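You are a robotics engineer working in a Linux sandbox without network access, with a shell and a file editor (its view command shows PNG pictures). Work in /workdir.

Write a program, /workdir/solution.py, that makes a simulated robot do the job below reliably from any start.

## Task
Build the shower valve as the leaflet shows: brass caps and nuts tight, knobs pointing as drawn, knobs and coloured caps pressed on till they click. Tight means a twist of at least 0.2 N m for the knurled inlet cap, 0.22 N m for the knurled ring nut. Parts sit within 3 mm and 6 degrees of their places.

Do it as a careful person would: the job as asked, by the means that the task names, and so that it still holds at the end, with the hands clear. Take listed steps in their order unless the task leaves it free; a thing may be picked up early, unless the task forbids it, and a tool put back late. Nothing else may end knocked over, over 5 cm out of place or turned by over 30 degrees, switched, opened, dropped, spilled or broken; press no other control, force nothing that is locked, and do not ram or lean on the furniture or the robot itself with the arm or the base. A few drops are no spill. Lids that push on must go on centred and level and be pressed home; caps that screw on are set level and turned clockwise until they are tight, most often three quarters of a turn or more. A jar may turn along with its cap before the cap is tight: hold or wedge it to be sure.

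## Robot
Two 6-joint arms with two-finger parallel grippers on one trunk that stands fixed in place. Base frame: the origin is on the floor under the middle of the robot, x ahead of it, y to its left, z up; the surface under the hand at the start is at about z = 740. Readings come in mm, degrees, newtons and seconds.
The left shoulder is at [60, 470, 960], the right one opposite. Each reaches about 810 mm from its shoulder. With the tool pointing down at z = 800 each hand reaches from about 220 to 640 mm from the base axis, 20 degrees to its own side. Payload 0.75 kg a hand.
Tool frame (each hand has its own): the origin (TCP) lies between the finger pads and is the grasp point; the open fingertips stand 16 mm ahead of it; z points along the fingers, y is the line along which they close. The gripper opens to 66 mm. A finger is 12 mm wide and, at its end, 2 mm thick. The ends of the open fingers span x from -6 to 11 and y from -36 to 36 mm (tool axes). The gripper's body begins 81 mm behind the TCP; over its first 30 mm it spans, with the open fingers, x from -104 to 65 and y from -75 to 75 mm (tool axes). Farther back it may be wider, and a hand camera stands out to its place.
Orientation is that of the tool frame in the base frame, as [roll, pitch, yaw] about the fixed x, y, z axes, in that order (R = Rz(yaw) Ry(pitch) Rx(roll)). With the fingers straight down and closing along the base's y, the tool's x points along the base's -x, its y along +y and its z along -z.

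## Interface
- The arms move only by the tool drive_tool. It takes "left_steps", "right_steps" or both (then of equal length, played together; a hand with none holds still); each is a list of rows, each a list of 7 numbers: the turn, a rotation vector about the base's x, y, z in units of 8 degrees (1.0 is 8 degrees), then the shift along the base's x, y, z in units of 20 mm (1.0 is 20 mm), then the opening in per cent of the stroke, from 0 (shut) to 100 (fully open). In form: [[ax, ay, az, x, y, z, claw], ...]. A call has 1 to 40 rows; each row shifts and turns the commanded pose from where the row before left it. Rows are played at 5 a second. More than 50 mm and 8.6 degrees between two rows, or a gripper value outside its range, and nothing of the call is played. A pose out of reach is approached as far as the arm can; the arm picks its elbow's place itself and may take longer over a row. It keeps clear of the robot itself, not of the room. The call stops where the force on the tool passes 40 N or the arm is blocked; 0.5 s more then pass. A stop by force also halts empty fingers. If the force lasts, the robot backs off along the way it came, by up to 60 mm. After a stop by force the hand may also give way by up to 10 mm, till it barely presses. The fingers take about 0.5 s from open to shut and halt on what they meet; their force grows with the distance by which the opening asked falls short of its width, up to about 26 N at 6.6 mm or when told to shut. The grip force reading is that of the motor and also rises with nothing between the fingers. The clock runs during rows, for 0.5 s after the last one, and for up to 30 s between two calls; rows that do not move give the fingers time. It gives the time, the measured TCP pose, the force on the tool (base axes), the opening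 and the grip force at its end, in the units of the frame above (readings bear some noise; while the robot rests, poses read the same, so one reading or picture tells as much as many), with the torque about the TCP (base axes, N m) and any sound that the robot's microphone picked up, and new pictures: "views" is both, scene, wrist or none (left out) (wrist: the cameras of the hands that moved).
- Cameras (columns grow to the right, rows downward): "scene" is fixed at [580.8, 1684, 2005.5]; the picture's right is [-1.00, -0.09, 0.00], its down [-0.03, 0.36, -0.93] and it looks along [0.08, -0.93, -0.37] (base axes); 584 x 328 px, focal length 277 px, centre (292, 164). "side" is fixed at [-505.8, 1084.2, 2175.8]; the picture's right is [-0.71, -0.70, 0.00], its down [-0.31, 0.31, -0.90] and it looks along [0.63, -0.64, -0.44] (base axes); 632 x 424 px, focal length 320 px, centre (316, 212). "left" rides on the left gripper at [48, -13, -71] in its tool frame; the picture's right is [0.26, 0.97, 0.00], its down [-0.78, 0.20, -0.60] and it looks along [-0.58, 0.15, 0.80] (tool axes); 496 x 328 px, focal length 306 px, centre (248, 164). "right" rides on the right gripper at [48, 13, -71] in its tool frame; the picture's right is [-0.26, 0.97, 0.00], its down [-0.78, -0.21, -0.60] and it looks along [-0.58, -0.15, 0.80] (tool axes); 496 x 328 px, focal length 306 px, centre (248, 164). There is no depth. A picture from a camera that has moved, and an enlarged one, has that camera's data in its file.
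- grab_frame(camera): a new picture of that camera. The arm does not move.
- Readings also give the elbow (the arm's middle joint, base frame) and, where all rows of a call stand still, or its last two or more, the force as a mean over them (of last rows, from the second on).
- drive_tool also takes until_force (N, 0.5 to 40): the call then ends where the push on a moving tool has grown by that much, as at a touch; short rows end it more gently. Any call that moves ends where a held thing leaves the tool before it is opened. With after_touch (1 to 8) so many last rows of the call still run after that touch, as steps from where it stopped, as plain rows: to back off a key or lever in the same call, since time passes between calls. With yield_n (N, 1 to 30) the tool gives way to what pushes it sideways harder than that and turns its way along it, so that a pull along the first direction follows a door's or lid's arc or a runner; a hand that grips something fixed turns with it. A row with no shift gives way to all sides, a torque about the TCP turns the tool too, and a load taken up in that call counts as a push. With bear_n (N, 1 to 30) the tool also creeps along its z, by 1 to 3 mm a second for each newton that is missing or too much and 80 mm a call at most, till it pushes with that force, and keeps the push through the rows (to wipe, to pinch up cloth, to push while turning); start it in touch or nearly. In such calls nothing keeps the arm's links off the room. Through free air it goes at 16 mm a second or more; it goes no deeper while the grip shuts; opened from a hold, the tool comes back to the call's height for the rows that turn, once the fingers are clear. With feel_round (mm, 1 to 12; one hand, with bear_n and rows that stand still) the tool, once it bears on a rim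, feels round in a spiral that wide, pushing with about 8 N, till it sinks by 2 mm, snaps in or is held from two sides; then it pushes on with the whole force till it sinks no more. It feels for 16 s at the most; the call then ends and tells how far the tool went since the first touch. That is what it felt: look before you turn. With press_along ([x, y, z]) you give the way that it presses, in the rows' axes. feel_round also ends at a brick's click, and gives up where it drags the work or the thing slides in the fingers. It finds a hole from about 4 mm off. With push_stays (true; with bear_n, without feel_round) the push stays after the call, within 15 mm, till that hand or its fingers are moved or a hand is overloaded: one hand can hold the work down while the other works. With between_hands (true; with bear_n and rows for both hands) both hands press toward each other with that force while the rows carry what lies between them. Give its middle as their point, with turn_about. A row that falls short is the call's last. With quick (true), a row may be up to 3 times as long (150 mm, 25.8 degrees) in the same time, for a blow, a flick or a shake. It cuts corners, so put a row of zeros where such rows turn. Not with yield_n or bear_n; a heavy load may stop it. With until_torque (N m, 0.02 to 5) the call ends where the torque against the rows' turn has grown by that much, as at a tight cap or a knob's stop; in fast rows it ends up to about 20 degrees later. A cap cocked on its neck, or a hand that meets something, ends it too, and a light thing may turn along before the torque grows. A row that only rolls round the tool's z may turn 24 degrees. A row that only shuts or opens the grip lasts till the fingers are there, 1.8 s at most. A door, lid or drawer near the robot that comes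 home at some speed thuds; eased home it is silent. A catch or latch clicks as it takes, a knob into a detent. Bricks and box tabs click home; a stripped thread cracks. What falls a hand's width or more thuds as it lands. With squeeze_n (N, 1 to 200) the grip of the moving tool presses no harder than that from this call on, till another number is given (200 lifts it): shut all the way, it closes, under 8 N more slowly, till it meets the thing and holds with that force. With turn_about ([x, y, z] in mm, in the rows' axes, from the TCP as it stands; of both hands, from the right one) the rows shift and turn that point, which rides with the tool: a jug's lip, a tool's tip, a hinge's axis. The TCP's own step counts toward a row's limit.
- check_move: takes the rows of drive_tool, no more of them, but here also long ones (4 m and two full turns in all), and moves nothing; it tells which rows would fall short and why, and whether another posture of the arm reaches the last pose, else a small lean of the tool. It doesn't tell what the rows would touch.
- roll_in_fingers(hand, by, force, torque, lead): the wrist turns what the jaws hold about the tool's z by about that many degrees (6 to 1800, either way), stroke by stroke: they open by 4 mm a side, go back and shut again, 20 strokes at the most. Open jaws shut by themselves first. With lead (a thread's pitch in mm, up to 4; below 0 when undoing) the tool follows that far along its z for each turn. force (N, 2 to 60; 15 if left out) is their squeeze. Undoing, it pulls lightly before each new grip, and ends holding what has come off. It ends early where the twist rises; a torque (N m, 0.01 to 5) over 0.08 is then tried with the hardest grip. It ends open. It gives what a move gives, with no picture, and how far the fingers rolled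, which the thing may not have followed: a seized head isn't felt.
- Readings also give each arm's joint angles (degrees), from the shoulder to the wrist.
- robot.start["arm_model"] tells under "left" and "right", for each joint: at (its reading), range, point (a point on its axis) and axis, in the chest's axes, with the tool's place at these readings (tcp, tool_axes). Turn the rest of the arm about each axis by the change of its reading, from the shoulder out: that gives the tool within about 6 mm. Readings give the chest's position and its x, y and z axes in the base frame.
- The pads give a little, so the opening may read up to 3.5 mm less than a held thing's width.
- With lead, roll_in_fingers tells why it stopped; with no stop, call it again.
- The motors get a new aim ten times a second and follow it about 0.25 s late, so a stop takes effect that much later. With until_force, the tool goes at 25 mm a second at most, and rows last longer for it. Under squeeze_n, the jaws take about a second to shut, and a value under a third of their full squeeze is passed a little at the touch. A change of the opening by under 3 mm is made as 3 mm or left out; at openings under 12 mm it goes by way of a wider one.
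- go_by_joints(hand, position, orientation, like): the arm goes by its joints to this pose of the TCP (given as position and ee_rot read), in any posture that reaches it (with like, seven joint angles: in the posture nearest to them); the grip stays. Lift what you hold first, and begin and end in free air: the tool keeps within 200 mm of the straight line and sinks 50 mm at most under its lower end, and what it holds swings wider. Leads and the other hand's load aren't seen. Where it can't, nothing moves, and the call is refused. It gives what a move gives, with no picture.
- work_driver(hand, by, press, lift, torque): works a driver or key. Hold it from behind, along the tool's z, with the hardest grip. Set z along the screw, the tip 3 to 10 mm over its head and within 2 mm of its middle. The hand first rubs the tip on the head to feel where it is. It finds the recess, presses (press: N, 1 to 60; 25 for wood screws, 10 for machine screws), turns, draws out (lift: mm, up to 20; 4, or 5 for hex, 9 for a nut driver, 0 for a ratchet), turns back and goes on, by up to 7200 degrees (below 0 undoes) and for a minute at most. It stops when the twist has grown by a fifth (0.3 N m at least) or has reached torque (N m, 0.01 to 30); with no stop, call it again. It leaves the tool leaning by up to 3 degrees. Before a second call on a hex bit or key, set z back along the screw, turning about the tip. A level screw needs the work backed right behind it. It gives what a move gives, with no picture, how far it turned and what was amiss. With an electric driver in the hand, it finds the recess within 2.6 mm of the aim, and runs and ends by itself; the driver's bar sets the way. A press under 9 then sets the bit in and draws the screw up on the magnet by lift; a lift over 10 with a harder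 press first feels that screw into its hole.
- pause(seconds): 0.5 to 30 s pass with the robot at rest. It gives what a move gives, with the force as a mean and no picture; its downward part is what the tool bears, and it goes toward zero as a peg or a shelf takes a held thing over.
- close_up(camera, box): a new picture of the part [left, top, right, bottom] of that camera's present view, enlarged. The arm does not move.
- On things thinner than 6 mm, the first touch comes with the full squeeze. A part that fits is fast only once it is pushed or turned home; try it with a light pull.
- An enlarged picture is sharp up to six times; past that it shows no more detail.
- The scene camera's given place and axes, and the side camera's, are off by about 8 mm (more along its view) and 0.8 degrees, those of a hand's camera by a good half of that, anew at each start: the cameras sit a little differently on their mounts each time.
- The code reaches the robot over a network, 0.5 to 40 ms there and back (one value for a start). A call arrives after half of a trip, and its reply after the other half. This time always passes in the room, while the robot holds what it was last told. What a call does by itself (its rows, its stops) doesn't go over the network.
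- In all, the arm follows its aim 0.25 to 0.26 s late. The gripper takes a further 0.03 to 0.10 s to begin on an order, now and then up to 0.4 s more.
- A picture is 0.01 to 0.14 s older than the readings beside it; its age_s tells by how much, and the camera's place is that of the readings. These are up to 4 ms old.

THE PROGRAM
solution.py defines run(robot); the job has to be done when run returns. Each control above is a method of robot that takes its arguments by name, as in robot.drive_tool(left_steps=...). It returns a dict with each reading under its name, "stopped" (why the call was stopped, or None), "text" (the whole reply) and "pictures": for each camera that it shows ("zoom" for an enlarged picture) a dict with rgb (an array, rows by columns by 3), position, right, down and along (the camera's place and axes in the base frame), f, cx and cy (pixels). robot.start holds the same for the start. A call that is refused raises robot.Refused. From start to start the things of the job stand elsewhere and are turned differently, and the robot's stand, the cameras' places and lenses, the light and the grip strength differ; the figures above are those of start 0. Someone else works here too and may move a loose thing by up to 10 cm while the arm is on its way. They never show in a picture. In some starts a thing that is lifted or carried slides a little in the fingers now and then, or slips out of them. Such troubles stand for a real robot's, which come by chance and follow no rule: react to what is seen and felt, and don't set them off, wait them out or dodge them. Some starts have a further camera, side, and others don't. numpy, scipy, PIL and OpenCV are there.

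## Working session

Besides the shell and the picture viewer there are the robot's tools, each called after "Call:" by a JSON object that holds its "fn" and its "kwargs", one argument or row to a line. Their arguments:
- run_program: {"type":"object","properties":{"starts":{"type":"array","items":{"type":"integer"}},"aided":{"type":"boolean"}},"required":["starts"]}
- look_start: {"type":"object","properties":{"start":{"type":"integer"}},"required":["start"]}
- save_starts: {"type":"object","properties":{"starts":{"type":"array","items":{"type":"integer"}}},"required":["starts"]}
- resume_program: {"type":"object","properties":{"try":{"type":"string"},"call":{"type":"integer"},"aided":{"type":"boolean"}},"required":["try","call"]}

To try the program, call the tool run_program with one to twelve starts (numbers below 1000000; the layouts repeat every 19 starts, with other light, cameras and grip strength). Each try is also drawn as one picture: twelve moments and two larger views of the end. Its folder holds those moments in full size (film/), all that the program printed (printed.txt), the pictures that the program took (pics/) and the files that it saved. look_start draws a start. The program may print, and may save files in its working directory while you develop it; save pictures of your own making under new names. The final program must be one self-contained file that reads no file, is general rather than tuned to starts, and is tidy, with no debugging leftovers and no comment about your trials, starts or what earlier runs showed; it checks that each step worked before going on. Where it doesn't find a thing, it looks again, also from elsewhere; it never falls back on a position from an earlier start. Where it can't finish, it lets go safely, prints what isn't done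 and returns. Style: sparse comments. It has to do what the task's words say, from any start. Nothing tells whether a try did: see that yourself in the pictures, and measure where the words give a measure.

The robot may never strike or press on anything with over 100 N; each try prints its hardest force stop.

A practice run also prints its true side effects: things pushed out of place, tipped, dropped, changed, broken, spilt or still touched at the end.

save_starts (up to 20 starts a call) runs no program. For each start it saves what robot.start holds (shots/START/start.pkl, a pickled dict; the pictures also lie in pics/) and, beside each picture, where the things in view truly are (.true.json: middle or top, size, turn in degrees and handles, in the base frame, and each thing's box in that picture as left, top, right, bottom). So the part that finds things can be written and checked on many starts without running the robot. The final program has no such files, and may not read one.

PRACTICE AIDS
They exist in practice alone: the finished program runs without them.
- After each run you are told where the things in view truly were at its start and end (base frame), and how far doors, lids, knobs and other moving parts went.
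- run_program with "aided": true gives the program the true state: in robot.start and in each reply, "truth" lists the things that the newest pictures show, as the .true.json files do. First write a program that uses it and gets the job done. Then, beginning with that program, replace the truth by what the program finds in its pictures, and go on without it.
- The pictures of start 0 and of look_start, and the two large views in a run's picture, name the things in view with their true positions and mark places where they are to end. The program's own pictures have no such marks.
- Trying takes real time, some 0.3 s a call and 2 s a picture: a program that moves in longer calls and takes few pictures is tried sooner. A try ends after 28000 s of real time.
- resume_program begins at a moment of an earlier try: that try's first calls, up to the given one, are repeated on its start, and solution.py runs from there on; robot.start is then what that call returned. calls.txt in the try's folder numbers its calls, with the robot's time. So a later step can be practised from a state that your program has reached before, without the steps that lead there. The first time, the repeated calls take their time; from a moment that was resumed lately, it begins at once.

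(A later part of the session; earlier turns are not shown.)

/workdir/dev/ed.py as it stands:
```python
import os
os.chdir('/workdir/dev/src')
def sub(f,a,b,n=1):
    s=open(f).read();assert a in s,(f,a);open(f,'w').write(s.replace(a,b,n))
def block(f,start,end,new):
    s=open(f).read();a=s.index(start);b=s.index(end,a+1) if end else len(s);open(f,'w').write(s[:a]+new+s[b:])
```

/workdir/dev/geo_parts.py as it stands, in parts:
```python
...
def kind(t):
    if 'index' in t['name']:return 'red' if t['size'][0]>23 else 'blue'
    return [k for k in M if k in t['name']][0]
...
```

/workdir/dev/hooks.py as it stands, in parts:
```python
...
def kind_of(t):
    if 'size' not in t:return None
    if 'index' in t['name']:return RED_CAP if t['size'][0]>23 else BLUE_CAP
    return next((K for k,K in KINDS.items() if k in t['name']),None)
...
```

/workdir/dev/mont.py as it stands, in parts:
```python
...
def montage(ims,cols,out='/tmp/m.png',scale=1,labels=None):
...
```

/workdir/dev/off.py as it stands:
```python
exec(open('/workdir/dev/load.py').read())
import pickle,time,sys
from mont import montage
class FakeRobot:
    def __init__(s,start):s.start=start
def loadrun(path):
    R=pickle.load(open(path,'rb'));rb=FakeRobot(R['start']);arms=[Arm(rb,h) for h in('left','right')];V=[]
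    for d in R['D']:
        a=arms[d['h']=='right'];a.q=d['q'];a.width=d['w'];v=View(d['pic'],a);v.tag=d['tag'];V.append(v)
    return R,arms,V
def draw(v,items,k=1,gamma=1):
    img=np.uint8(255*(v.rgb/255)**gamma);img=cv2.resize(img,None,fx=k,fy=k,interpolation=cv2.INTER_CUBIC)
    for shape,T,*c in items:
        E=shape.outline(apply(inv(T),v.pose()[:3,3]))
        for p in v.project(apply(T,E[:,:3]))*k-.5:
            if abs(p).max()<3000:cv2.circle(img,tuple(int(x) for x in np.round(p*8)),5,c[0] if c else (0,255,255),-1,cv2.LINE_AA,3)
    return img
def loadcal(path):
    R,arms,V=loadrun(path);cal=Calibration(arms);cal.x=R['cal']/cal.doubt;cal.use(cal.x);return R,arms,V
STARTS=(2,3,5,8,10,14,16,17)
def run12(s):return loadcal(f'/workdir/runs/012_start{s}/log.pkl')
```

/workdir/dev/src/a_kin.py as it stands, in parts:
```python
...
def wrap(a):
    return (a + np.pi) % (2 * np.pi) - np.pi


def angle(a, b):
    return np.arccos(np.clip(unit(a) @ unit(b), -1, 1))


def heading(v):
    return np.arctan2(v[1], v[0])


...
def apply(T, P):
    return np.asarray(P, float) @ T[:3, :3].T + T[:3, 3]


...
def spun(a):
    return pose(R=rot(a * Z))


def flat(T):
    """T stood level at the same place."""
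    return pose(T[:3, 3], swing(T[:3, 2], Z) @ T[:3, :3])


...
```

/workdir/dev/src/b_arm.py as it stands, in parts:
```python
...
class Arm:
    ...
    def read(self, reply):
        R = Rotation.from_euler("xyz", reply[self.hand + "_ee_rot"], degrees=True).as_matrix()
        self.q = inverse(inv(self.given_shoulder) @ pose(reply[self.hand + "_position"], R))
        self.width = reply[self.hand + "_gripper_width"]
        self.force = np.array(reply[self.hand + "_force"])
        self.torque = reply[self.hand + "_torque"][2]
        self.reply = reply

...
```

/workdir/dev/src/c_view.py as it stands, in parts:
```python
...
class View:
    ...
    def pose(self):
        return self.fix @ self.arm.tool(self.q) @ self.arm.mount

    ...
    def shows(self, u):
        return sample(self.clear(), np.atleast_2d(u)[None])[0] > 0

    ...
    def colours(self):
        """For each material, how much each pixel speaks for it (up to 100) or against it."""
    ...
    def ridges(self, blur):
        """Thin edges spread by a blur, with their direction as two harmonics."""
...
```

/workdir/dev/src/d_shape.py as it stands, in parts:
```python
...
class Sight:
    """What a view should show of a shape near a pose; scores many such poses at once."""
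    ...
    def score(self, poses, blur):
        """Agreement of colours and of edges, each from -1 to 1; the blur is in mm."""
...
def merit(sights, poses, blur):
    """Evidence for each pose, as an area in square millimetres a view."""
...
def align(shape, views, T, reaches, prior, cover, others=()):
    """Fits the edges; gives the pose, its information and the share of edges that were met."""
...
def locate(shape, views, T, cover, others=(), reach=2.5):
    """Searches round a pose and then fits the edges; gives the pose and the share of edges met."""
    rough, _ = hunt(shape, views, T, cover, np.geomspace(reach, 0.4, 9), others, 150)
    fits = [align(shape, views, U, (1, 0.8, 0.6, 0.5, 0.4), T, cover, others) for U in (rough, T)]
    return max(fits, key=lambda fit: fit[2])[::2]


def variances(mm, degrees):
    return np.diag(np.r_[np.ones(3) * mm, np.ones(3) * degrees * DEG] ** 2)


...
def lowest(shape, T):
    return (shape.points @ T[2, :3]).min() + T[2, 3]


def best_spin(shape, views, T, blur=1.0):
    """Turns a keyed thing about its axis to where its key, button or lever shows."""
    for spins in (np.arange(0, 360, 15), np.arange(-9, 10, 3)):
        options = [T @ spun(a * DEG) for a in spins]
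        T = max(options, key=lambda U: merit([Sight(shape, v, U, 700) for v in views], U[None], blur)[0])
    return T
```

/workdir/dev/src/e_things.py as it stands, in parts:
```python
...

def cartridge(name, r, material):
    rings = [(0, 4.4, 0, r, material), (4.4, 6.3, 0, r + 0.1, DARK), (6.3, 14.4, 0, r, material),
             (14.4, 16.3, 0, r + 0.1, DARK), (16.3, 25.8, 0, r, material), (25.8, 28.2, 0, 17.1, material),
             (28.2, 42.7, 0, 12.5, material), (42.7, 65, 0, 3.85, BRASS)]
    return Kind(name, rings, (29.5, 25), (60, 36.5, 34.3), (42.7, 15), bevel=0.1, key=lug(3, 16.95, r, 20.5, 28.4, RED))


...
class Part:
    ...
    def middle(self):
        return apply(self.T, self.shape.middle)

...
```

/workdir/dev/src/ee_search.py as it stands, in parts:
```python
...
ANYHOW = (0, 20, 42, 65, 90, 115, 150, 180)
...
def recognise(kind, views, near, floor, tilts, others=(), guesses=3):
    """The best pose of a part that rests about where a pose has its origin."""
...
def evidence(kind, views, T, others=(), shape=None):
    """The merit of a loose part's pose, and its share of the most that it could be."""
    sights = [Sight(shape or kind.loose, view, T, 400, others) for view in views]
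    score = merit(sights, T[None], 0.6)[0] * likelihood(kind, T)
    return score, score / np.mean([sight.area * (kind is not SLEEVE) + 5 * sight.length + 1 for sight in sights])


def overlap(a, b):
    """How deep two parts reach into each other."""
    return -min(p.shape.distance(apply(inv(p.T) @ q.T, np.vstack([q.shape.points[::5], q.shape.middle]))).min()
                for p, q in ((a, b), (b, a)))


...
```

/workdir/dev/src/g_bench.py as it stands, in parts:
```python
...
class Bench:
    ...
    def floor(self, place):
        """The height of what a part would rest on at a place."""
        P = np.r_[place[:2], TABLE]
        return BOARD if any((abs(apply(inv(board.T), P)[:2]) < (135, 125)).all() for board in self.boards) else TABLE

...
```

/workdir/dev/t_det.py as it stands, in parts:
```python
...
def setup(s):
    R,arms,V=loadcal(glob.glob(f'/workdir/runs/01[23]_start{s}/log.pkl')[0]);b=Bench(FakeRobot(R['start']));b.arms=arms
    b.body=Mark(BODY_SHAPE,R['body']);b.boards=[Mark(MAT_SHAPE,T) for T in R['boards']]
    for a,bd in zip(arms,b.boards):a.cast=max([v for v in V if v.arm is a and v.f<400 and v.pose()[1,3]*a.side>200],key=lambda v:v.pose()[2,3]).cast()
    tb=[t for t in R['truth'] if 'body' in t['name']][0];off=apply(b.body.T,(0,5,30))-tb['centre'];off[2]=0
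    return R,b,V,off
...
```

```bash
cd /workdir/dev
python - <<'E'
exec(open('/workdir/dev/ed.py').read())
sub('ee_search.py','def overlap','''def examine(kind, views, T, floor, others):
    """A loose part's exact pose from close views, the share of its evidence, and of its edges that were met."""
    T = recognise(kind, views, T if kind is PLATE else T @ pose(kind.heart), floor, ANYHOW, others, 4)
    T = align(kind.shape, views, T, (1, 0.7, 0.5), T, variances(2, 3), others)[0]
    level = angle(T[:3, 2], Z) < (2 if kind is PLATE else 6) * DEG
    if level:
        T = flat(T @ pose(kind.shape.middle)) @ pose(-kind.shape.middle)
    T, _, met = align(kind.shape, views, T, (0.7, 0.5), T, variances(2, (0.1, 0.1, 2) if level else 2), others)
    return T, evidence(kind, views, T, others)[1], met


def overlap''')
E
cat > t_ins.py <<'E'
exec(open('/workdir/dev/t_det.py').read().split("if __name__")[0])
RIV={SLEEVE:[LEVER],LEVER:[SLEEVE,TEMPERATURE],TEMPERATURE:[LEVER],NUT:[INLET_CAP],INLET_CAP:[STOP,NUT],STOP:[INLET_CAP],BLUE_CAP:[FLOW],CHECK:[THERMOSTAT],FLOW:[BLUE_CAP],THERMOSTAT:[CHECK]}
for s in map(int,sys.argv[1:]):
    R,b,V,off=setup(s);det=[Part(STEPS[i][0],T) for i,T,sc in pickle.load(open(f'/tmp/det{s}.pkl','rb'))];Z_=[v for v in V if v.f>400];o=[]
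    for vs in zip(Z_[::2],Z_[1::2]):
        t=vs[0].tag;k=kind_of(t);p=min([q for q in det if q.kind is k],key=lambda q:norm(q.middle()-t['centre']));others=[(q.shape,q.T) for q in det+[b.body] if q is not p]
        t0=time.process_time();T,sh,met=examine(k,vs,p.T,b.floor(p.middle()),others);dt=time.process_time()-t0;tt=angle(T[:3,2],Z)/DEG
        riv=[examine(r,vs,p.T@pose(k.heart-r.heart),b.floor(p.middle()),others)[1:] for r in RIV.get(k,[])]
        dy=wrap(heading(T[:,0])-t['yaw']*DEG)/DEG if k.keyed and t['tilt']==0 else 0
        print(s,k.name.ljust(21),f"t{tt:.0f}/{t['tilt']} dyaw{dy:.0f} d{norm(apply(T,k.shape.middle)-p.middle()):.0f} low{lowest(k.shape,T):.1f} sh{sh:.2f} met{met:.2f}",np.round(riv,2).tolist(),flush=True)
E
export OPENBLAS_NUM_THREADS=1; (python t_ins.py 2 3 5 8 > /tmp/d1.txt 2>&1 & python t_ins.py 10 14 16 17 > /tmp/d2.txt 2>&1; wait); cat /tmp/d1.txt /tmp/d2.txt | sort -k2,3 -s | sed 's/  */ /g;s/ cartridge//;s/ valve//;s/ knob//;s/ dyaw-\?0//;s/0\././g'
```

```text
2 blue cap t0/0 d1 low748.9 sh.51 met.73 [[-.03, .02]]
3 blue cap t9/65 d9 low733.4 sh.41 met.28 [[.01, .12]]
5 blue cap t6/0 d8 low741.4 sh.48 met.39 [[.0, .08]]
8 blue cap t0/0 d1 low749.1 sh.48 met.76 [[-.01, .07]]
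16 blue cap t0/0 d7 low749.1 sh.50 met.76 [[.03, .11]]
17 blue cap t0/0 d2 low749.1 sh.49 met.74 [[.04, .12]]
2 check t0/0 d4 low752.8 sh.41 met.47 [[.02, .07]]
2 check t0/0 d0 low75.2 sh.69 met.42 [[-.02, .11]]
3 check t0/0 d0 low749.1 sh.73 met.37 [[.02, .08]]
3 check t0/0 d4 low752.1 sh.54 met.46 [[.03, .25]]
5 check t99/90 d10 low73.9 sh.36 met.30 [[.03, .22]]
5 check t0/0 d3 low751.2 sh.41 met.40 [[.02, .11]]
8 check t0/0 d3 low751.6 sh.49 met.36 [[.02, .06]]
8 check t90/90 d1 low74.9 sh.31 met.39 [[.0, .1]]
10 check t0/0 d4 low752.0 sh.41 met.43 [[-.03, .08]]
10 check t0/0 d3 low744.1 sh.39 met.45 [[-.05, .06]]
14 check t0/0 d1 low748.6 sh.64 met.39 [[.01, .11]]
14 check t0/0 d3 low751.6 sh.43 met.47 [[.03, .07]]
16 check t87/90 d3 low738.2 sh.33 met.32 [[.0, .09]]
16 check t0/0 d4 low752.9 sh.40 met.42 [[.01, .08]]
17 check t0/0 d1 low748.8 sh.44 met.35 [[-.04, .05]]
17 check t0/0 d1 low748.0 sh.73 met.33 [[-.0, .06]]
2 flow t0/0 d0 low748.7 sh.44 met.46 [[.21, .16]]
3 flow t0/0 d0 low748.0 sh.36 met.47 [[.26, .24]]
5 flow t0/0 dyaw1 d1 low747.7 sh.35 met.42 [[.27, .27]]
8 flow t75/76 d0 low741.5 sh.63 met.42 [[.44, .21]]
10 flow t108/107 d2 low742.3 sh.62 met.45 [[.46, .32]]
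14 flow t75/76 d2 low74.6 sh.35 met.41 [[.2, .14]]
16 flow t0/0 dyaw18 d0 low748.9 sh.47 met.37 [[.44, .27]]
17 flow t0/0 dyaw2 d1 low749.1 sh.69 met.39 [[.4, .14]]
2 inlet cap t90/90 d0 low74.3 sh.35 met.41 [[.34, .23], [.2, .18]]
2 inlet cap t0/0 d3 low748.3 sh.45 met.59 [[.26, .1], [.16, .07]]
3 inlet cap t16/0 d5 low742.6 sh.43 met.37 [[.28, .08], [.09, .09]]
3 inlet cap t0/0 d2 low75.1 sh.75 met.42 [[.46, .11], [.28, .07]]
5 inlet cap t95/90 d3 low74.3 sh.34 met.37 [[.22, .27], [.14, .15]]
5 inlet cap t0/0 d1 low747.7 sh.38 met.54 [[.23, .13], [.13, .1]]
8 inlet cap t19/0 d3 low744.1 sh.39 met.41 [[.3, .11], [.13, .08]]
8 inlet cap t90/90 d1 low741.1 sh.29 met.42 [[.19, .22], [.15, .17]]
10 inlet cap t21/0 d5 low741.9 sh.39 met.34 [[.26, .11], [.13, .06]]
10 inlet cap t95/90 d6 low735.1 sh.36 met.30 [[.28, .19], [.23, .14]]
14 inlet cap t21/21 d1 low739.4 sh.40 met.53 [[.18, .16], [.16, .11]]
14 inlet cap t25/24 d2 low739.2 sh.69 met.46 [[.38, .11], [.2, .12]]
16 inlet cap t0/0 d1 low749.0 sh.42 met.45 [[.29, .16], [.12, .09]]
16 inlet cap t0/0 d1 low75.3 sh.45 met.50 [[.22, .25], [.14, .11]]
17 inlet cap t17/0 d6 low743.6 sh.40 met.47 [[.28, .13], [.09, .1]]
17 inlet cap t22/22 d1 low743.3 sh.47 met.45 [[.25, .16], [.16, .08]]
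2 lever t0/0 d0 low749.1 sh.34 met.40 [[.14, .16], [.28, .27]]
3 lever t0/0 dyaw160 d2 low75.6 sh.31 met.24 [[.21, .66], [.28, .22]]
5 lever t0/0 dyaw-2 d1 low748.9 sh.39 met.34 [[.18, .14], [.32, .28]]
8 lever t0/0 dyaw-1 d2 low75.6 sh.38 met.33 [[.15, .11], [.3, .24]]
10 lever t0/0 dyaw96 d1 low749.6 sh.27 met.24 [[.17, .11], [.26, .25]]
16 lever t0/0 dyaw-1 d1 low749.8 sh.36 met.42 [[.16, .07], [.28, .25]]
17 lever t0/0 dyaw1 d2 low749.8 sh.42 met.32 [[.15, .09], [.33, .22]]
2 red cap t0/0 d2 low746.5 sh.53 met.33 []
3 red cap t50/51 d1 low742.1 sh.38 met.69 []
5 red cap t0/0 d10 low739.2 sh.48 met.38 []
8 red cap t0/0 d4 low745.5 sh.43 met.21 []
10 red cap t0/4 d1 low74.8 sh.47 met.63 []
16 red cap t10/0 d5 low742.6 sh.47 met.36 []
17 red cap t48/51 d2 low74.1 sh.50 met.44 []
2 ring nut t0/0 d1 low75.2 sh.62 met.39 [[.03, .13]]
2 ring nut t11/0 d7 low74.4 sh.34 met.21 [[-.01, .14]]
3 ring nut t21/23 d1 low741.7 sh.81 met.34 [[.11, .12]]
3 ring nut t0/0 d1 low748.5 sh.37 met.51 [[.06, .14]]
5 ring nut t0/0 d4 low745.1 sh.37 met.26 [[-.01, .2]]
5 ring nut t0/0 d1 low749.0 sh.37 met.54 [[.07, .13]]
8 ring nut t7/0 d5 low742.1 sh.39 met.26 [[.03, .21]]
8 ring nut t0/0 d2 low748.2 sh.39 met.50 [[.0, .18]]
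10 ring nut t6/0 d7 low741.6 sh.40 met.27 [[.05, .13]]
10 ring nut t0/0 d3 low747.2 sh.45 met.32 [[.05, .1]]
14 ring nut t6/0 d6 low742.9 sh.38 met.28 [[.02, .26]]
14 ring nut t0/0 d1 low749.8 sh.71 met.42 [[.04, .1]]
16 ring nut t0/0 d1 low748.1 sh.36 met.45 [[.04, .2]]
16 ring nut t0/0 d1 low749.1 sh.35 met.55 [[.07, .22]]
17 ring nut t0/0 d1 low748.6 sh.48 met.35 [[.04, .13]]
17 ring nut t0/0 d1 low749.0 sh.30 met.57 [[.05, .29]]
2 sleeve t0/0 d4 low752.0 sh.42 met.30 [[-.06, .15]]
2 sleeve t0/0 d1 low747.8 sh.38 met.30 [[.01, .23]]
3 sleeve t0/0 d1 low749.4 sh.36 met.16 [[-.05, .12]]
5 sleeve t0/0 d1 low748.3 sh.48 met.28 [[-.06, .2]]
8 sleeve t0/0 d1 low75.1 sh.38 met.27 [[-.02, .15]]
8 sleeve t0/0 d0 low748.3 sh.40 met.22 [[-.1, .06]]
10 sleeve t0/0 d1 low748.7 sh.66 met.30 [[-.15, .05]]
10 sleeve t0/0 d3 low75.1 sh.32 met.20 [[-.05, .08]]
16 sleeve t0/0 d3 low75.4 sh.47 met.31 [[-.11, .07]]
16 sleeve t0/0 d1 low749.3 sh.34 met.26 [[-.09, .12]]
17 sleeve t0/0 d1 low75.0 sh.40 met.26 [[-.0, .17]]
17 sleeve t0/0 d1 low749.6 sh.41 met.20 [[-.03, .11]]
3 sleeve t14/14 d3 low743.0 sh.40 met.37 [[-.09, .09]]
5 sleeve t16/17 d1 low741.1 sh.44 met.35 [[-.12, .06]]
2 stop ring t0/0 d1 low75.4 sh.83 met.36 [[.28, .16]]
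3 stop ring t22/42 d6 low74.0 sh.46 met.23 [[.25, .21]]
5 stop ring t14/0 d2 low745.2 sh.50 met.33 [[.21, .18]]
8 stop ring t20/0 d1 low747.3 sh.45 met.31 [[.2, .18]]
10 stop ring t25/0 d2 low747.2 sh.43 met.35 [[.18, .19]]
14 stop ring t0/0 d7 low755.0 sh.42 met.35 [[.13, .15]]
16 stop ring t19/21 d1 low742.1 sh.98 met.35 [[.37, .12]]
17 stop ring t0/0 d1 low749.0 sh.77 met.25 [[.34, .18]]
2 temperature t0/0 dyaw-1 d2 low749.8 sh.34 met.32 [[.29, .2]]
3 temperature t0/0 d2 low749.7 sh.34 met.32 [[.27, .25]]
5 temperature t0/0 d1 low749.7 sh.35 met.35 [[.28, .23]]
8 temperature t0/0 dyaw-1 d1 low751.1 sh.33 met.35 [[.29, .2]]
10 temperature t17/16 d2 low742.6 sh.32 met.28 [[.28, .23]]
16 temperature t0/0 d2 low75.6 sh.31 met.35 [[.26, .23]]
17 temperature t0/0 dyaw1 d3 low749.8 sh.39 met.37 [[.32, .24]]
2 thermostat t0/0 dyaw69 d0 low749.0 sh.32 met.47 [[.09, .16]]
3 thermostat t0/0 d0 low748.8 sh.45 met.40 [[.12, .09]]
5 thermostat t0/0 dyaw-1 d1 low749.8 sh.63 met.46 [[.13, .16]]
8 thermostat t0/0 d1 low748.8 sh.34 met.49 [[.1, .21]]
10 thermostat t0/0 dyaw1 d1 low749.5 sh.28 met.40 [[.09, .14]]
14 thermostat t0/0 dyaw101 d0 low748.6 sh.37 met.43 [[.1, .17]]
16 thermostat t150/0 dyaw-150 d15 low749.0 sh-.02 met.01 [[-.01, .0]]
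17 thermostat t0/0 dyaw-7 d2 low749.4 sh.41 met.41 [[.08, .16]]
```

```bash
cd /workdir/dev; cat > t_tmp.py <<'E'
exec(open('/workdir/dev/t_det.py').read().split("if __name__")[0])
ims=[];lab=[]
for s,k,i in((3,INLET_CAP,0),(10,NUT,0),(5,RED_CAP,0),(2,THERMOSTAT,0),(3,LEVER,0),(2,CHECK,0)):
    R,b,V,off=setup(s);det=[Part(STEPS[i][0],T) for i,T,sc in pickle.load(open(f'/tmp/det{s}.pkl','rb'))];Z_=[v for v in V if v.f>400]
    vs=[vs for vs in zip(Z_[::2],Z_[1::2]) if kind_of(vs[0].tag) is k][i];t=vs[0].tag
    p=min([q for q in det if q.kind is k],key=lambda q:norm(q.middle()-t['centre']));others=[(q.shape,q.T) for q in det+[b.body] if q is not p]
    T,sh,met=examine(k,vs,p.T,b.floor(p.middle()),others)
    U,m2=locate(k.shape,vs,flat(p.T),variances((2,2,1),.1))
    print(k.name,T[:3,3],U[:3,3],p.T[:3,3],[[np.round(Sight(k.loose,v,W,400).score(W[None],.6),2).ravel() for v in vs] for W in(T,U)],met,m2,vs[0].f)
    for v in vs:ims.append(draw(v,[(k.shape,T,(255,0,255)),(k.shape,U)])[:,84:412])
    for v in vs:ims.append(np.uint8(np.dstack([norm(v.ridges(4)[...,2:],axis=2)*255,(v.colours()[k.material]+100.)*.8,0*v.rgb[...,0]]))[:,84:412])
montage(ims,8,scale=.6)
E
OPENBLAS_NUM_THREADS=1 python t_tmp.py
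```

```text
inlet cap [421.24 198.77 746.39] [417.38 204.28 747.6 ] [418.28 205.62 747.99] [[array([0.92, 1.06]), array([0., 0.])], [array([0.72, 1.01]), array([0., 0.])]] 0.370466401254943 0.4675743142308792 965.5
ring nut [376.82 210.85 743.61] [375.32 214.45 748.86] [374.6  215.02 749.02] [[array([0.83, 0.72]), array([0.1 , 0.07])], [array([0.75, 0.81]), array([0.09, 0.04])]] 0.26831619415552194 0.3670307162220843 776.2
red cap [ 337.78 -462.61  739.18] [ 333.   -464.72  749.65] [ 333.67 -464.77  748.03] [[array([0.86, 1.01]), array([0., 0.])], [array([0.74, 1.01]), array([0., 0.])]] 0.37849015399340286 0.653398277289214 1042.4
thermostat cartridge [386.91 303.58 748.97] [386.86 303.56 749.08] [387.14 304.11 749.12] [[array([0.44, 0.85]), array([0., 0.])], [array([0.42, 0.86]), array([0., 0.])]] 0.4692870036778006 0.4730711365625215 497.8
lever knob [ 358.25 -280.17  750.62] [ 358.46 -279.84  750.01] [ 358.44 -279.72  748.89] [[array([0.65, 0.6 ]), array([0., 0.])], [array([0.67, 0.77]), array([0., 0.])]] 0.23884139146073408 0.3101624992364069 529.4
check valve [523.55 295.21 752.79] [524.44 294.52 749.5 ] [524.49 294.7  748.84] [[array([0.63, 1.04]), array([0., 0.])], [array([0.54, 0.99]), array([0., 0.])]] 0.46836993438287217 0.3518711794374351 1011.9
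```

View /tmp/m.png

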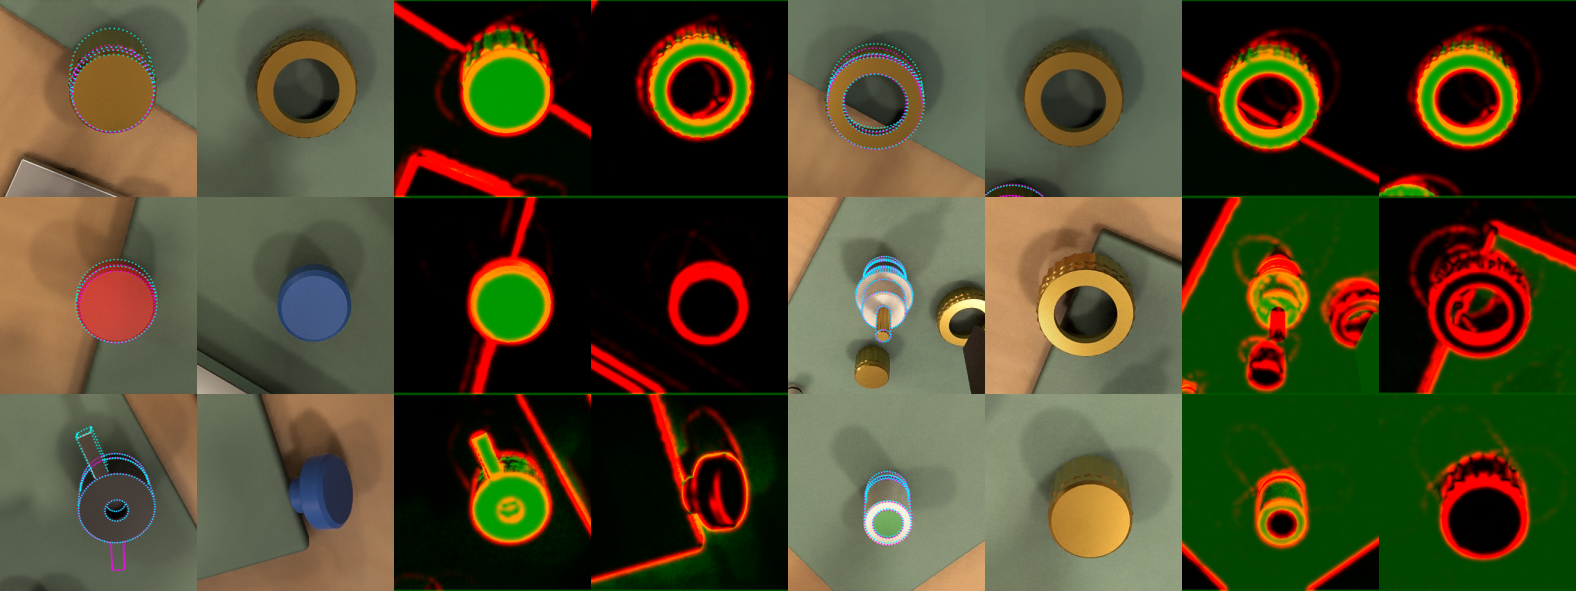

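```bash
cd /workdir/dev; python - <<'E'
exec(open('/workdir/dev/ed.py').read())
block('d_shape.py','def best_spin',None,'''def best_spin(shape, views, T):
    """Turns a keyed thing about its axis to where its key, button or lever shows."""
    for spins, blur in ((np.arange(0, 360, 20), 1.3), ([0], 0.6)):
        options = np.array([[T @ spun((a + b) * DEG) for b in np.linspace(-8, 8, 5) * blur / 1.3] for a in spins])
        scores = [merit([Sight(shape, view, poses[2], 900) for view in views], poses, blur) for poses in options]
        T = options.reshape(-1, 4, 4)[np.argmax(scores)]
    return T
''')
E
python - <<'E'
s=open('/workdir/dev/t_ins.py').read()
s=s.replace("for vs in zip(Z_[::2],Z_[1::2]):","G={}\n    for v in Z_:G.setdefault(tuple(v.tag['centre']),[]).append(v)\n    for vs in G.values():")
s=s.replace("        print(s,k.name","        if abs(tt-t['tilt'])>4 or abs(dy)>4 or sh<.45 or met<.28 or any(r[0]>sh*.85 for r in riv) or t['tilt']==0 and abs(lowest(k.shape,T)-749)>1.6:print(s,len(vs),k.name")
open('/workdir/dev/t_ins.py','w').write(s)
E
cat > runins <<'E'
#!/bin/bash
cd /workdir/dev; export OPENBLAS_NUM_THREADS=1; (python t_ins.py 2 3 5 8 > /tmp/d1.txt 2>&1 & python t_ins.py 10 14 16 17 > /tmp/d2.txt 2>&1; wait); cat /tmp/d1.txt /tmp/d2.txt | sort -k3,4 -s | sed 's/  */ /g;s/ cartridge//;s/ valve//;s/ knob//;s/ dyaw-\?0//'
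E
chmod +x runins; ./runins
```

```text
10 2 check t0/0 d2 low742.8 sh0.77 met0.38 [[-0.12, 0.06]]
17 2 check t0/0 d2 low750.7 sh0.84 met0.43 [[-0.08, 0.02]]
16 2 flow t0/0 dyaw-33 d0 low748.9 sh0.74 met0.36 [[0.36, 0.08]]
10 2 inlet cap t95/90 d4 low741.5 sh0.74 met0.27 [[0.52, 0.23], [0.31, 0.09]]
10 2 lever t0/0 d1 low750.0 sh0.65 met0.25 [[0.26, 0.07], [0.5, 0.17]]
5 2 red cap t22/0 d2 low747.2 sh0.86 met0.42 []
8 2 red cap t8/0 d1 low748.3 sh0.89 met0.38 []
2 2 sleeve t0/0 d1 low748.8 sh0.74 met0.27 [[-0.18, 0.06]]
2 2 sleeve t0/0 d0 low748.2 sh0.72 met0.26 [[-0.16, 0.09]]
3 2 sleeve t0/0 d1 low749.4 sh0.68 met0.26 [[-0.22, 0.07]]
5 2 sleeve t0/0 d1 low748.4 sh0.71 met0.26 [[-0.19, 0.08]]
8 2 sleeve t0/0 d1 low748.6 sh0.68 met0.23 [[-0.18, 0.07]]
8 2 sleeve t0/0 d1 low748.6 sh0.67 met0.21 [[-0.16, 0.06]]
10 2 sleeve t0/0 d2 low748.5 sh0.62 met0.17 [[-0.16, 0.05]]
16 2 sleeve t0/0 d1 low749.1 sh0.70 met0.22 [[-0.18, 0.06]]
17 2 sleeve t0/0 d1 low748.3 sh0.75 met0.26 [[-0.07, 0.11]]
17 2 sleeve t0/0 d1 low749.4 sh0.78 met0.26 [[-0.04, 0.18]]
3 2 stop ring t40/42 d1 low743.9 sh0.94 met0.28 [[0.42, 0.19]]
5 2 stop ring t0/0 d1 low749.4 sh0.96 met0.26 [[0.34, 0.15]]
10 2 stop ring t0/0 d1 low750.8 sh0.95 met0.31 [[0.36, 0.14]]
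8 2 temperature t0/0 dyaw-1 d0 low749.9 sh0.65 met0.29 [[0.56, 0.18]]
10 2 temperature t17/16 d1 low742.4 sh0.66 met0.30 [[0.59, 0.23]]
16 2 temperature t0/0 d2 low751.0 sh0.68 met0.36 [[0.54, 0.23]]
16 2 thermostat t150/0 dyaw-150 d10 low744.8 sh-0.07 met0.00 [[-0.05, 0.0]]
```

```bash
cd /workdir/dev; python - <<'E'
exec(open('/workdir/dev/ed.py').read())
block('ee_search.py','def examine','def overlap','''def examine(kind, views, near, floor, others):
    """A loose part's exact pose from close views, and the share of the evidence that it has."""
    T = recognise(kind, views, near if kind is PLATE else near @ pose(kind.heart), floor, ANYHOW, others, 4)
    T = align(kind.shape, views, T, (1, 0.7, 0.5), T, variances(2, 3), others)[0]
    if kind is SLEEVE and T[2, 2] < 0:
        T = T @ pose(2 * kind.shape.middle, DOWN)
    share = evidence(kind, views, T, others)[1]
    if T[2, 2] > 0.85:
        U = flat(T @ pose(kind.height * Z)) @ pose(-kind.height * Z)
        U = locate(kind.shape, views, U, variances(1.5, (0.05, 0.05, 2)), others, 1.5)[0]
        level = evidence(kind, views, U, others)[1]
        if level > share - 0.035:
            return U, level
    return T, share


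''')
E
sed -i 's/T,sh,met=examine(k,vs,p.T,b.floor(p.middle()),others)/T,sh=examine(k,vs,p.T,b.floor(p.middle()),others);met=1/; s/for r in RIV.get(k,\[\])/for r in []/' t_ins.py
cat > t_tmp.py <<'E'
exec(open('/workdir/dev/t_det.py').read().split("if __name__")[0])
ims=[];lab=[]
for s,k in((16,FLOW),(2,FLOW),(14,THERMOSTAT),(17,THERMOSTAT)):
    R,b,V,off=setup(s);det=[Part(STEPS[i][0],T) for i,T,sc in pickle.load(open(f'/tmp/det{s}.pkl','rb'))]
    vs=[v for v in V if v.f>400 and kind_of(v.tag) is k];t=vs[0].tag
    p=min([q for q in det if q.kind is k],key=lambda q:norm(q.middle()-t['centre']));others=[(q.shape,q.T) for q in det+[b.body] if q is not p]
    T,sh=examine(k,vs,p.T,b.floor(p.middle()),others);print(heading(T[:,0])/DEG,heading(p.T[:,0])/DEG,t['yaw'])
    for v in vs:ims+=[v.rgb[:,84:412],draw(v,[(k.shape,T)])[:,84:412]]
montage(ims,8,scale=.6)
E
OPENBLAS_NUM_THREADS=1 python t_tmp.py; ./runins
```

```text
82.30467653661354 110.14305799673899 115.0
-24.40591309112906 -24.030724739355893 -24.0
15.04637833040211 13.988185199392152 14.0
74.91241702097078 114.66361282373931 73.0
10 2 check t0/0 d2 low742.8 sh0.76 met1.00 []
17 2 check t0/0 d2 low750.7 sh0.84 met1.00 []
16 2 flow t0/0 dyaw-33 d0 low748.9 sh0.73 met1.00 []
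10 2 inlet cap t95/90 d3 low741.3 sh0.74 met1.00 []
10 2 stop ring t0/0 d2 low751.0 sh0.95 met1.00 []
16 2 temperature t0/0 d2 low751.0 sh0.68 met1.00 []
16 2 thermostat t150/0 dyaw-150 d10 low744.8 sh-0.07 met1.00 []
```

View /tmp/m.png

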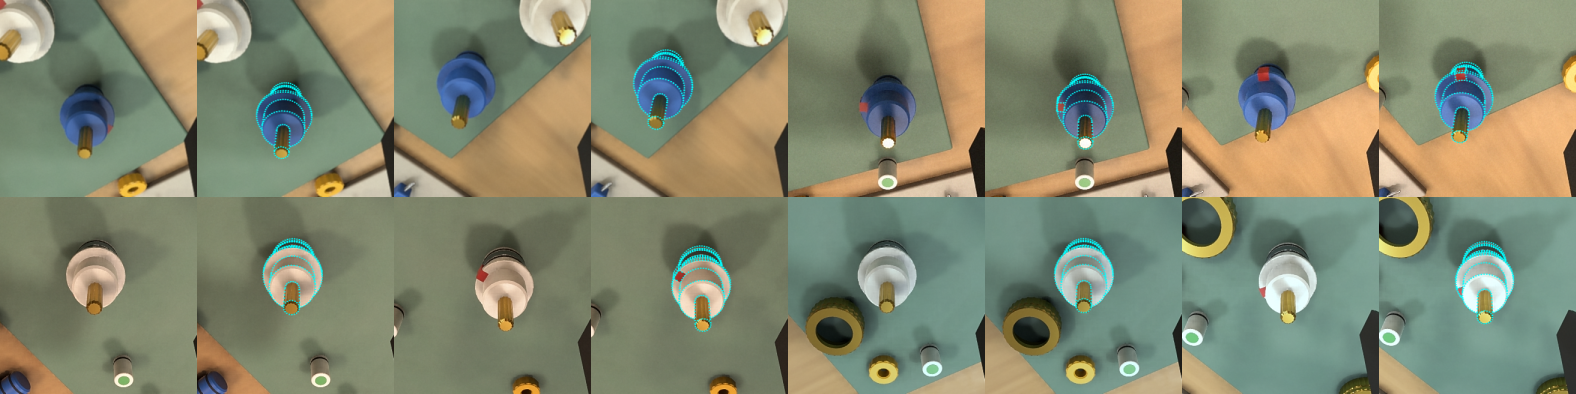

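```bash
cd /workdir/runs; cat */log.txt 2>/dev/null | grep -E "STOP|HEARD" | sed 's/^\[[^]]*\] //; s/[0-9.]\+/N/g' | sort | uniq -c | sort -rn | head -20; cd ../dev; ./lg 024_start28 "body|pre|inspect|effort|plan|grip" 260 | head -90
```

```text
      4 STOP drive_tool stopped in row N (left hand): the torque grew by the amount asked; the commanded pose is now the measured one
      4 HEARD snap
      2 STOP drive_tool stopped in row N (left hand): the held thing left the tool; the commanded pose is now the measured one
      1 STOP drive_tool stopped in row N (right hand): the held thing left the tool; the commanded pose is now the measured one
      1 STOP drive_tool stopped in row N (left hand): the force on the tool passed its limit at N N (the readings are from after the stop); the commanded pose is now the measured one
84 held [0.1 -0.11 7.59 0.06 0.51 1.35] 0.45
91 [-0.2 0.2 60.8]F1/1 [1.1 0.2 65.8]F-3/4 [0.3 -0.1 61.5]F0/1 [0.2 0.6 56.2]F0/4 [0.2 0.6 56.2]F0/4 p2 [0.2 0.4 46.8]F8/1 p2 [0.9 0.5 42.5]F13/3 p4 [1.4 0.4 39.4]F13/3 p7 [0.8 0.1 36.1]F11/1 [0.8 0.1 36.1]F11/1 
96 MEASURE thermostat cartridge [-38.37 0.24 35.9] 2.04 -2.4 0.46 [([373, 122, 809], -59, 2, [776, 842])]
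111 MEASURE thermostat cartridge [-37.55 0.23 34.3] 0.1 -2.27 0.44 [([373, 122, 808], -59, 0, [775, 840])]
117 slid [11.5 -0.8 -2.7] 0.37 55.2 [16.94 9.41 -1.89 0.22 -1.18 3.51]
118 block 54.6
122 follow [8.68 -13.55 0.69 0.21 0.05 9.69] 0.47
139 held [0.35 0.32 0.17 -0.68 0.45 0.03] 0.38
148 [-0.4 0.5 67.7]F1/1 [0.2 -0.6 63.9]F2/0 [0.5 -0.2 63.2]F1/1 [-0.7 0.4 55.4]F1/1 [-0.7 0.4 55.4]F1/1 p2 [-0.7 -0.2 46.9]F8/3 p2 [0.4 -0. 42.4]F14/3 p4 [0.4 0.3 41.]F15/3 p7 [0.5 0.1 40.6]F16/6 p10 [0.4 0.4 38.1]F18/3 p13 [0.2 0.1 35.8]F15/2 [0.2 0.1 35.8]F1
153 MEASURE flow cartridge [37.83 -0.47 35.63] 0.75 -0.79 0.44 [([317, 53, 809], -57, 1, [776, 842])]
168 MEASURE flow cartridge [38.26 -0.42 34.16] 0.28 -0.62 0.41 [([317, 53, 808], -57, 0, [775, 840])]
187 held [0.04 -0.15 -0.11 0.36 -0.67 -0.] 0.28
198 [0.2 -0.3 107.6]F1/0 [0.7 -0.6 69.2]F0/1 [0.3 0.3 66.5]F1/1 [-0.8 0.3 60.6]F1/2 [-0.8 0.3 60.6]F1/2 p2 [-0.5 0.4 56.2]F15/0 p2 [-0.5 0.3 56.3]F10/7 p4 [-0.5 0.4 56.3]F12/6 p7 [-0.5 0.4 56.3]F15/7 p10 [-0.5 0.4 56.2]F16/6 p13 [-0.5 0.6 55.5]F17/2 [-0.5 0.6 
203 MEASURE ring nut [-38.13 -0.03 55.92] 1.15 -30.13 0.17 [([274, 116, 804], 140, 0, [796, 812])]
234 STOP drive_tool stopped in row 35 (left hand): the torque grew by the amount asked; the commanded pose is now the measured one
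237 screw 275T0.03F2w39.8 549T0.05F6w39.5 824T0.06F2w39.2 1097T-0.19F1w38.9 0.36 
240 MEASURE ring nut [-38.53 -0.58 50.81] 1.19 -30.02 0.24 [([274, 117, 800], 121, 0, [792, 808])]
260 held [0.81 -0.13 -0.55 -0.08 0.66 0.] 0.25
274 [0.1 -0.5 108.7]F-1/5 [-0.2 -0.7 67.7]F-0/2 [1.2 -0.2 66.7]F-0/6 [0.9 0.6 64.9]F5/3 W [-0.8 0.3 59.3]F0/2 p2 [-1.3 0.7 56.1]F11/9 p2 [-1.3 0.7 56.1]F13/7 p4 [-1.4 0.8 56.1]F17/4 p7 [-1.4 0.8 56.1]F19/5 p10 [-1.3 0.9 56.1]F21/5 p13 [-1.3 0.9 56.]F21/6 p13 [
279 MEASURE ring nut [38.28 -0.32 56.17] 0.18 -15.04 0.24 [([317, 54, 804], -146, 0, [796, 812])]
314 STOP drive_tool stopped in row 4 (left hand): the torque grew by the amount asked; the commanded pose is now the measured one
320 screw 274T0.02F7w38.9 549T0.05F2w38.9 824T0.03F5w38.9 1098T0.11F6w38.9 1112T-0.09F2w38.9 0.25 0.27 0.31 0.34 
323 MEASURE ring nut [39.11 -0.48 51.33] 2.02 -14.97 0.26 [([316, 56, 800], -165, 0, [792, 808])]
344 held [-0.57 0.06 1.42 -0.22 -0.91 0.] 0.25
350 [-0.5 -0.2 105.7]F2/1 [-3.2 -0.1 102.5]F0/3 [-1.3 1. 99.8]F0/2 [1.1 0.7 97.1]F2/1 W [-0.4 0.2 94.6]F0/1 p2 [-0.3 0.3 83.9]F2/1 p2 [-0.2 0.5 77.4]F14/2 [-0.2 0.5 77.4]F14/2 
355 MEASURE stop ring [-38.16 0.19 77.88] 0.49 -15.09 0.25 [([273, 119, 823], -134, 0, [818, 828])]
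360 slid [-12.4 12.5 4.5] -0.67 55.2 [-12.05 -1.2 -1.78 0.68 0.8 -4.17]
361 block 55.2
365 follow [-6.53 2.27 0.45 0.11 0.22 -11.7] 0.4
383 held [-0.14 0.15 0.27 0.08 -0.63 -0.] 0.38
392 [0.6 2.8 107.4]F-2/4 [0.2 0.1 72.]F-1/5 [1.2 -0.3 67.4]F1/6 [0.5 0.8 64.]F-0/2 W [-1.5 -3.4 58.6]F0/2 p2 [-0.7 -1.7 46.8]F2/2 p2 [-0.4 -0.9 37.8]F3/3 p4 [0.2 0.1 34.9]F7/1 [0.2 0.1 34.9]F7/1 
397 MEASURE sleeve [-37.37 -0.12 34.27] 0.59 29.98 0.37 [([277, 27, 797], -151, 0, [775, 820])]
405 TROUBLE the sleeve is no longer where it was
425 held [0.99 0.08 -1.89 0.23 0.47 0.] 0.33
433 [0.8 0.9 111.3]F-1/8 [-0. -0.4 70.3]F1/1 [-0.1 -1.1 67.2]F0/5 [-0.4 1.3 64.8]F2/1 W [-0.8 -2. 59.]F2/5 p2 [-0.9 -2.6 45.6]F2/5 p2 [-0.3 -0.8 35.]F5/1 [-0.3 -0.8 35.]F5/1 
438 MEASURE sleeve [38.51 -0.43 34.85] 0.67 45.16 0.3 [([350, 5, 797], -46, 0, [775, 820])]
454 held [-0.07 0.15 7.59 -0.05 -0.07 0.02] 0.45
462 [1.6 -0.6 99.7]F-0/1 [0.2 1.3 85.1]F0/1 [0.6 0.5 80.6]F-0/1 [-0.2 -0.2 75.]F1/2 [-0.2 -0.2 75.]F1/2 p2 [-0.7 -2.3 61.]F1/3 p2 [-0.8 -2.2 49.4]F3/2 p4 [-0.3 -0.2 47.2]F14/1 [-0.3 -0.2 47.2]F14/1 
467 MEASURE cover plate [0.81 0.32 48.17] 0.37 -0.13 0.5 [([313, 16, 792], -17, 0, [788, 796])]
487 held [0.03 0.07 0.55 -0.38 -0.15 0.42] 0.31
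491 [0.1 0.6 105.6]F-1/4 [-0.8 2.7 105.4]F-1/8 [1.5 2. 103.6]F0/1 [-0. 0.2 93.1]F-0/4 [-0. 0.2 93.1]F-0/4 p2 [-0.5 -0.1 83.9]F1/1 [-0.5 -0.1 83.9]F1/1 
496 MEASURE temperature knob [-38.56 -0.28 82.26] 0.62 -0.16 0.4 [([276, 25, 838], -17, 0, [822, 854])]
511 MEASURE temperature knob [-38.04 -0.23 82.31] 0.58 0.38 0.39 [([276, 25, 838], -17, 0, [822, 854])]
530 held [0.18 0.13 0.67 -0.06 1.06 -1.3] 0.43
534 [1.7 -0.8 106.8]F-1/7 [2.5 1.4 105.4]F-1/8 [-0.7 0.3 100.1]F-0/8 [-0.8 0.1 94.7]F-0/4 [-0.8 0.1 94.7]F-0/4 p2 [-0.7 -0.3 86.4]F0/1 [-0.7 -0.3 86.4]F0/1 
539 MEASURE lever knob [37.77 -0.58 82.15] 0.53 2.18 0.36 [([345, -5, 838], -20, 0, [822, 854])]
554 MEASURE lever knob [38.04 -1.03 82.05] 0.44 3.05 0.41 [([345, -6, 838], -20, 0, [822, 854])]
572 held [-0.06 0.22 -0.44 0.26 0.5 0.] 0.41
576 [1.2 1.2 123.]F1/1 [0. -1. 118.1]F0/7 [-0.2 0.6 117.1]F1/1 [-0.2 -0.1 112.]F3/2 W [-0.6 -1.3 107.9]F7/6 [-0.6 -1.3 107.9]F7/6 
581 MEASURE red cap [-38.08 -0.21 107.61] 1.35 165.0 0.34 [([276, 27, 855], 1, 0, [848, 862])]
596 MEASURE red cap [-37.29 -0.15 106.51] 2.27 164.99 0.31 [([277, 27, 854], 1, 0, [847, 861])]
616 held [1.26 0.06 0.46 0.4 0.78 -0.] 0.29
620 [-0.5 0.5 121.8]F0/8 [0.5 0.9 120.4]F-0/9 [-0.8 0.1 114.8]F1/0 [-0.9 -0.7 111.3]F1/1 W [-0.1 -2.3 108.3]F3/3 [-0.1 -2.3 108.3]F3/3 snap
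625 MEASURE blue cap [38.11 -0.06 107.73] 2.03 -75.15 0.51 [([349, 5, 855], 112, 0, [848, 862])]
640 MEASURE blue cap [38.21 -0.85 105.51] 0.57 -74.77 0.37 [([349, 4, 853], 111, 0, [846, 860])]
```

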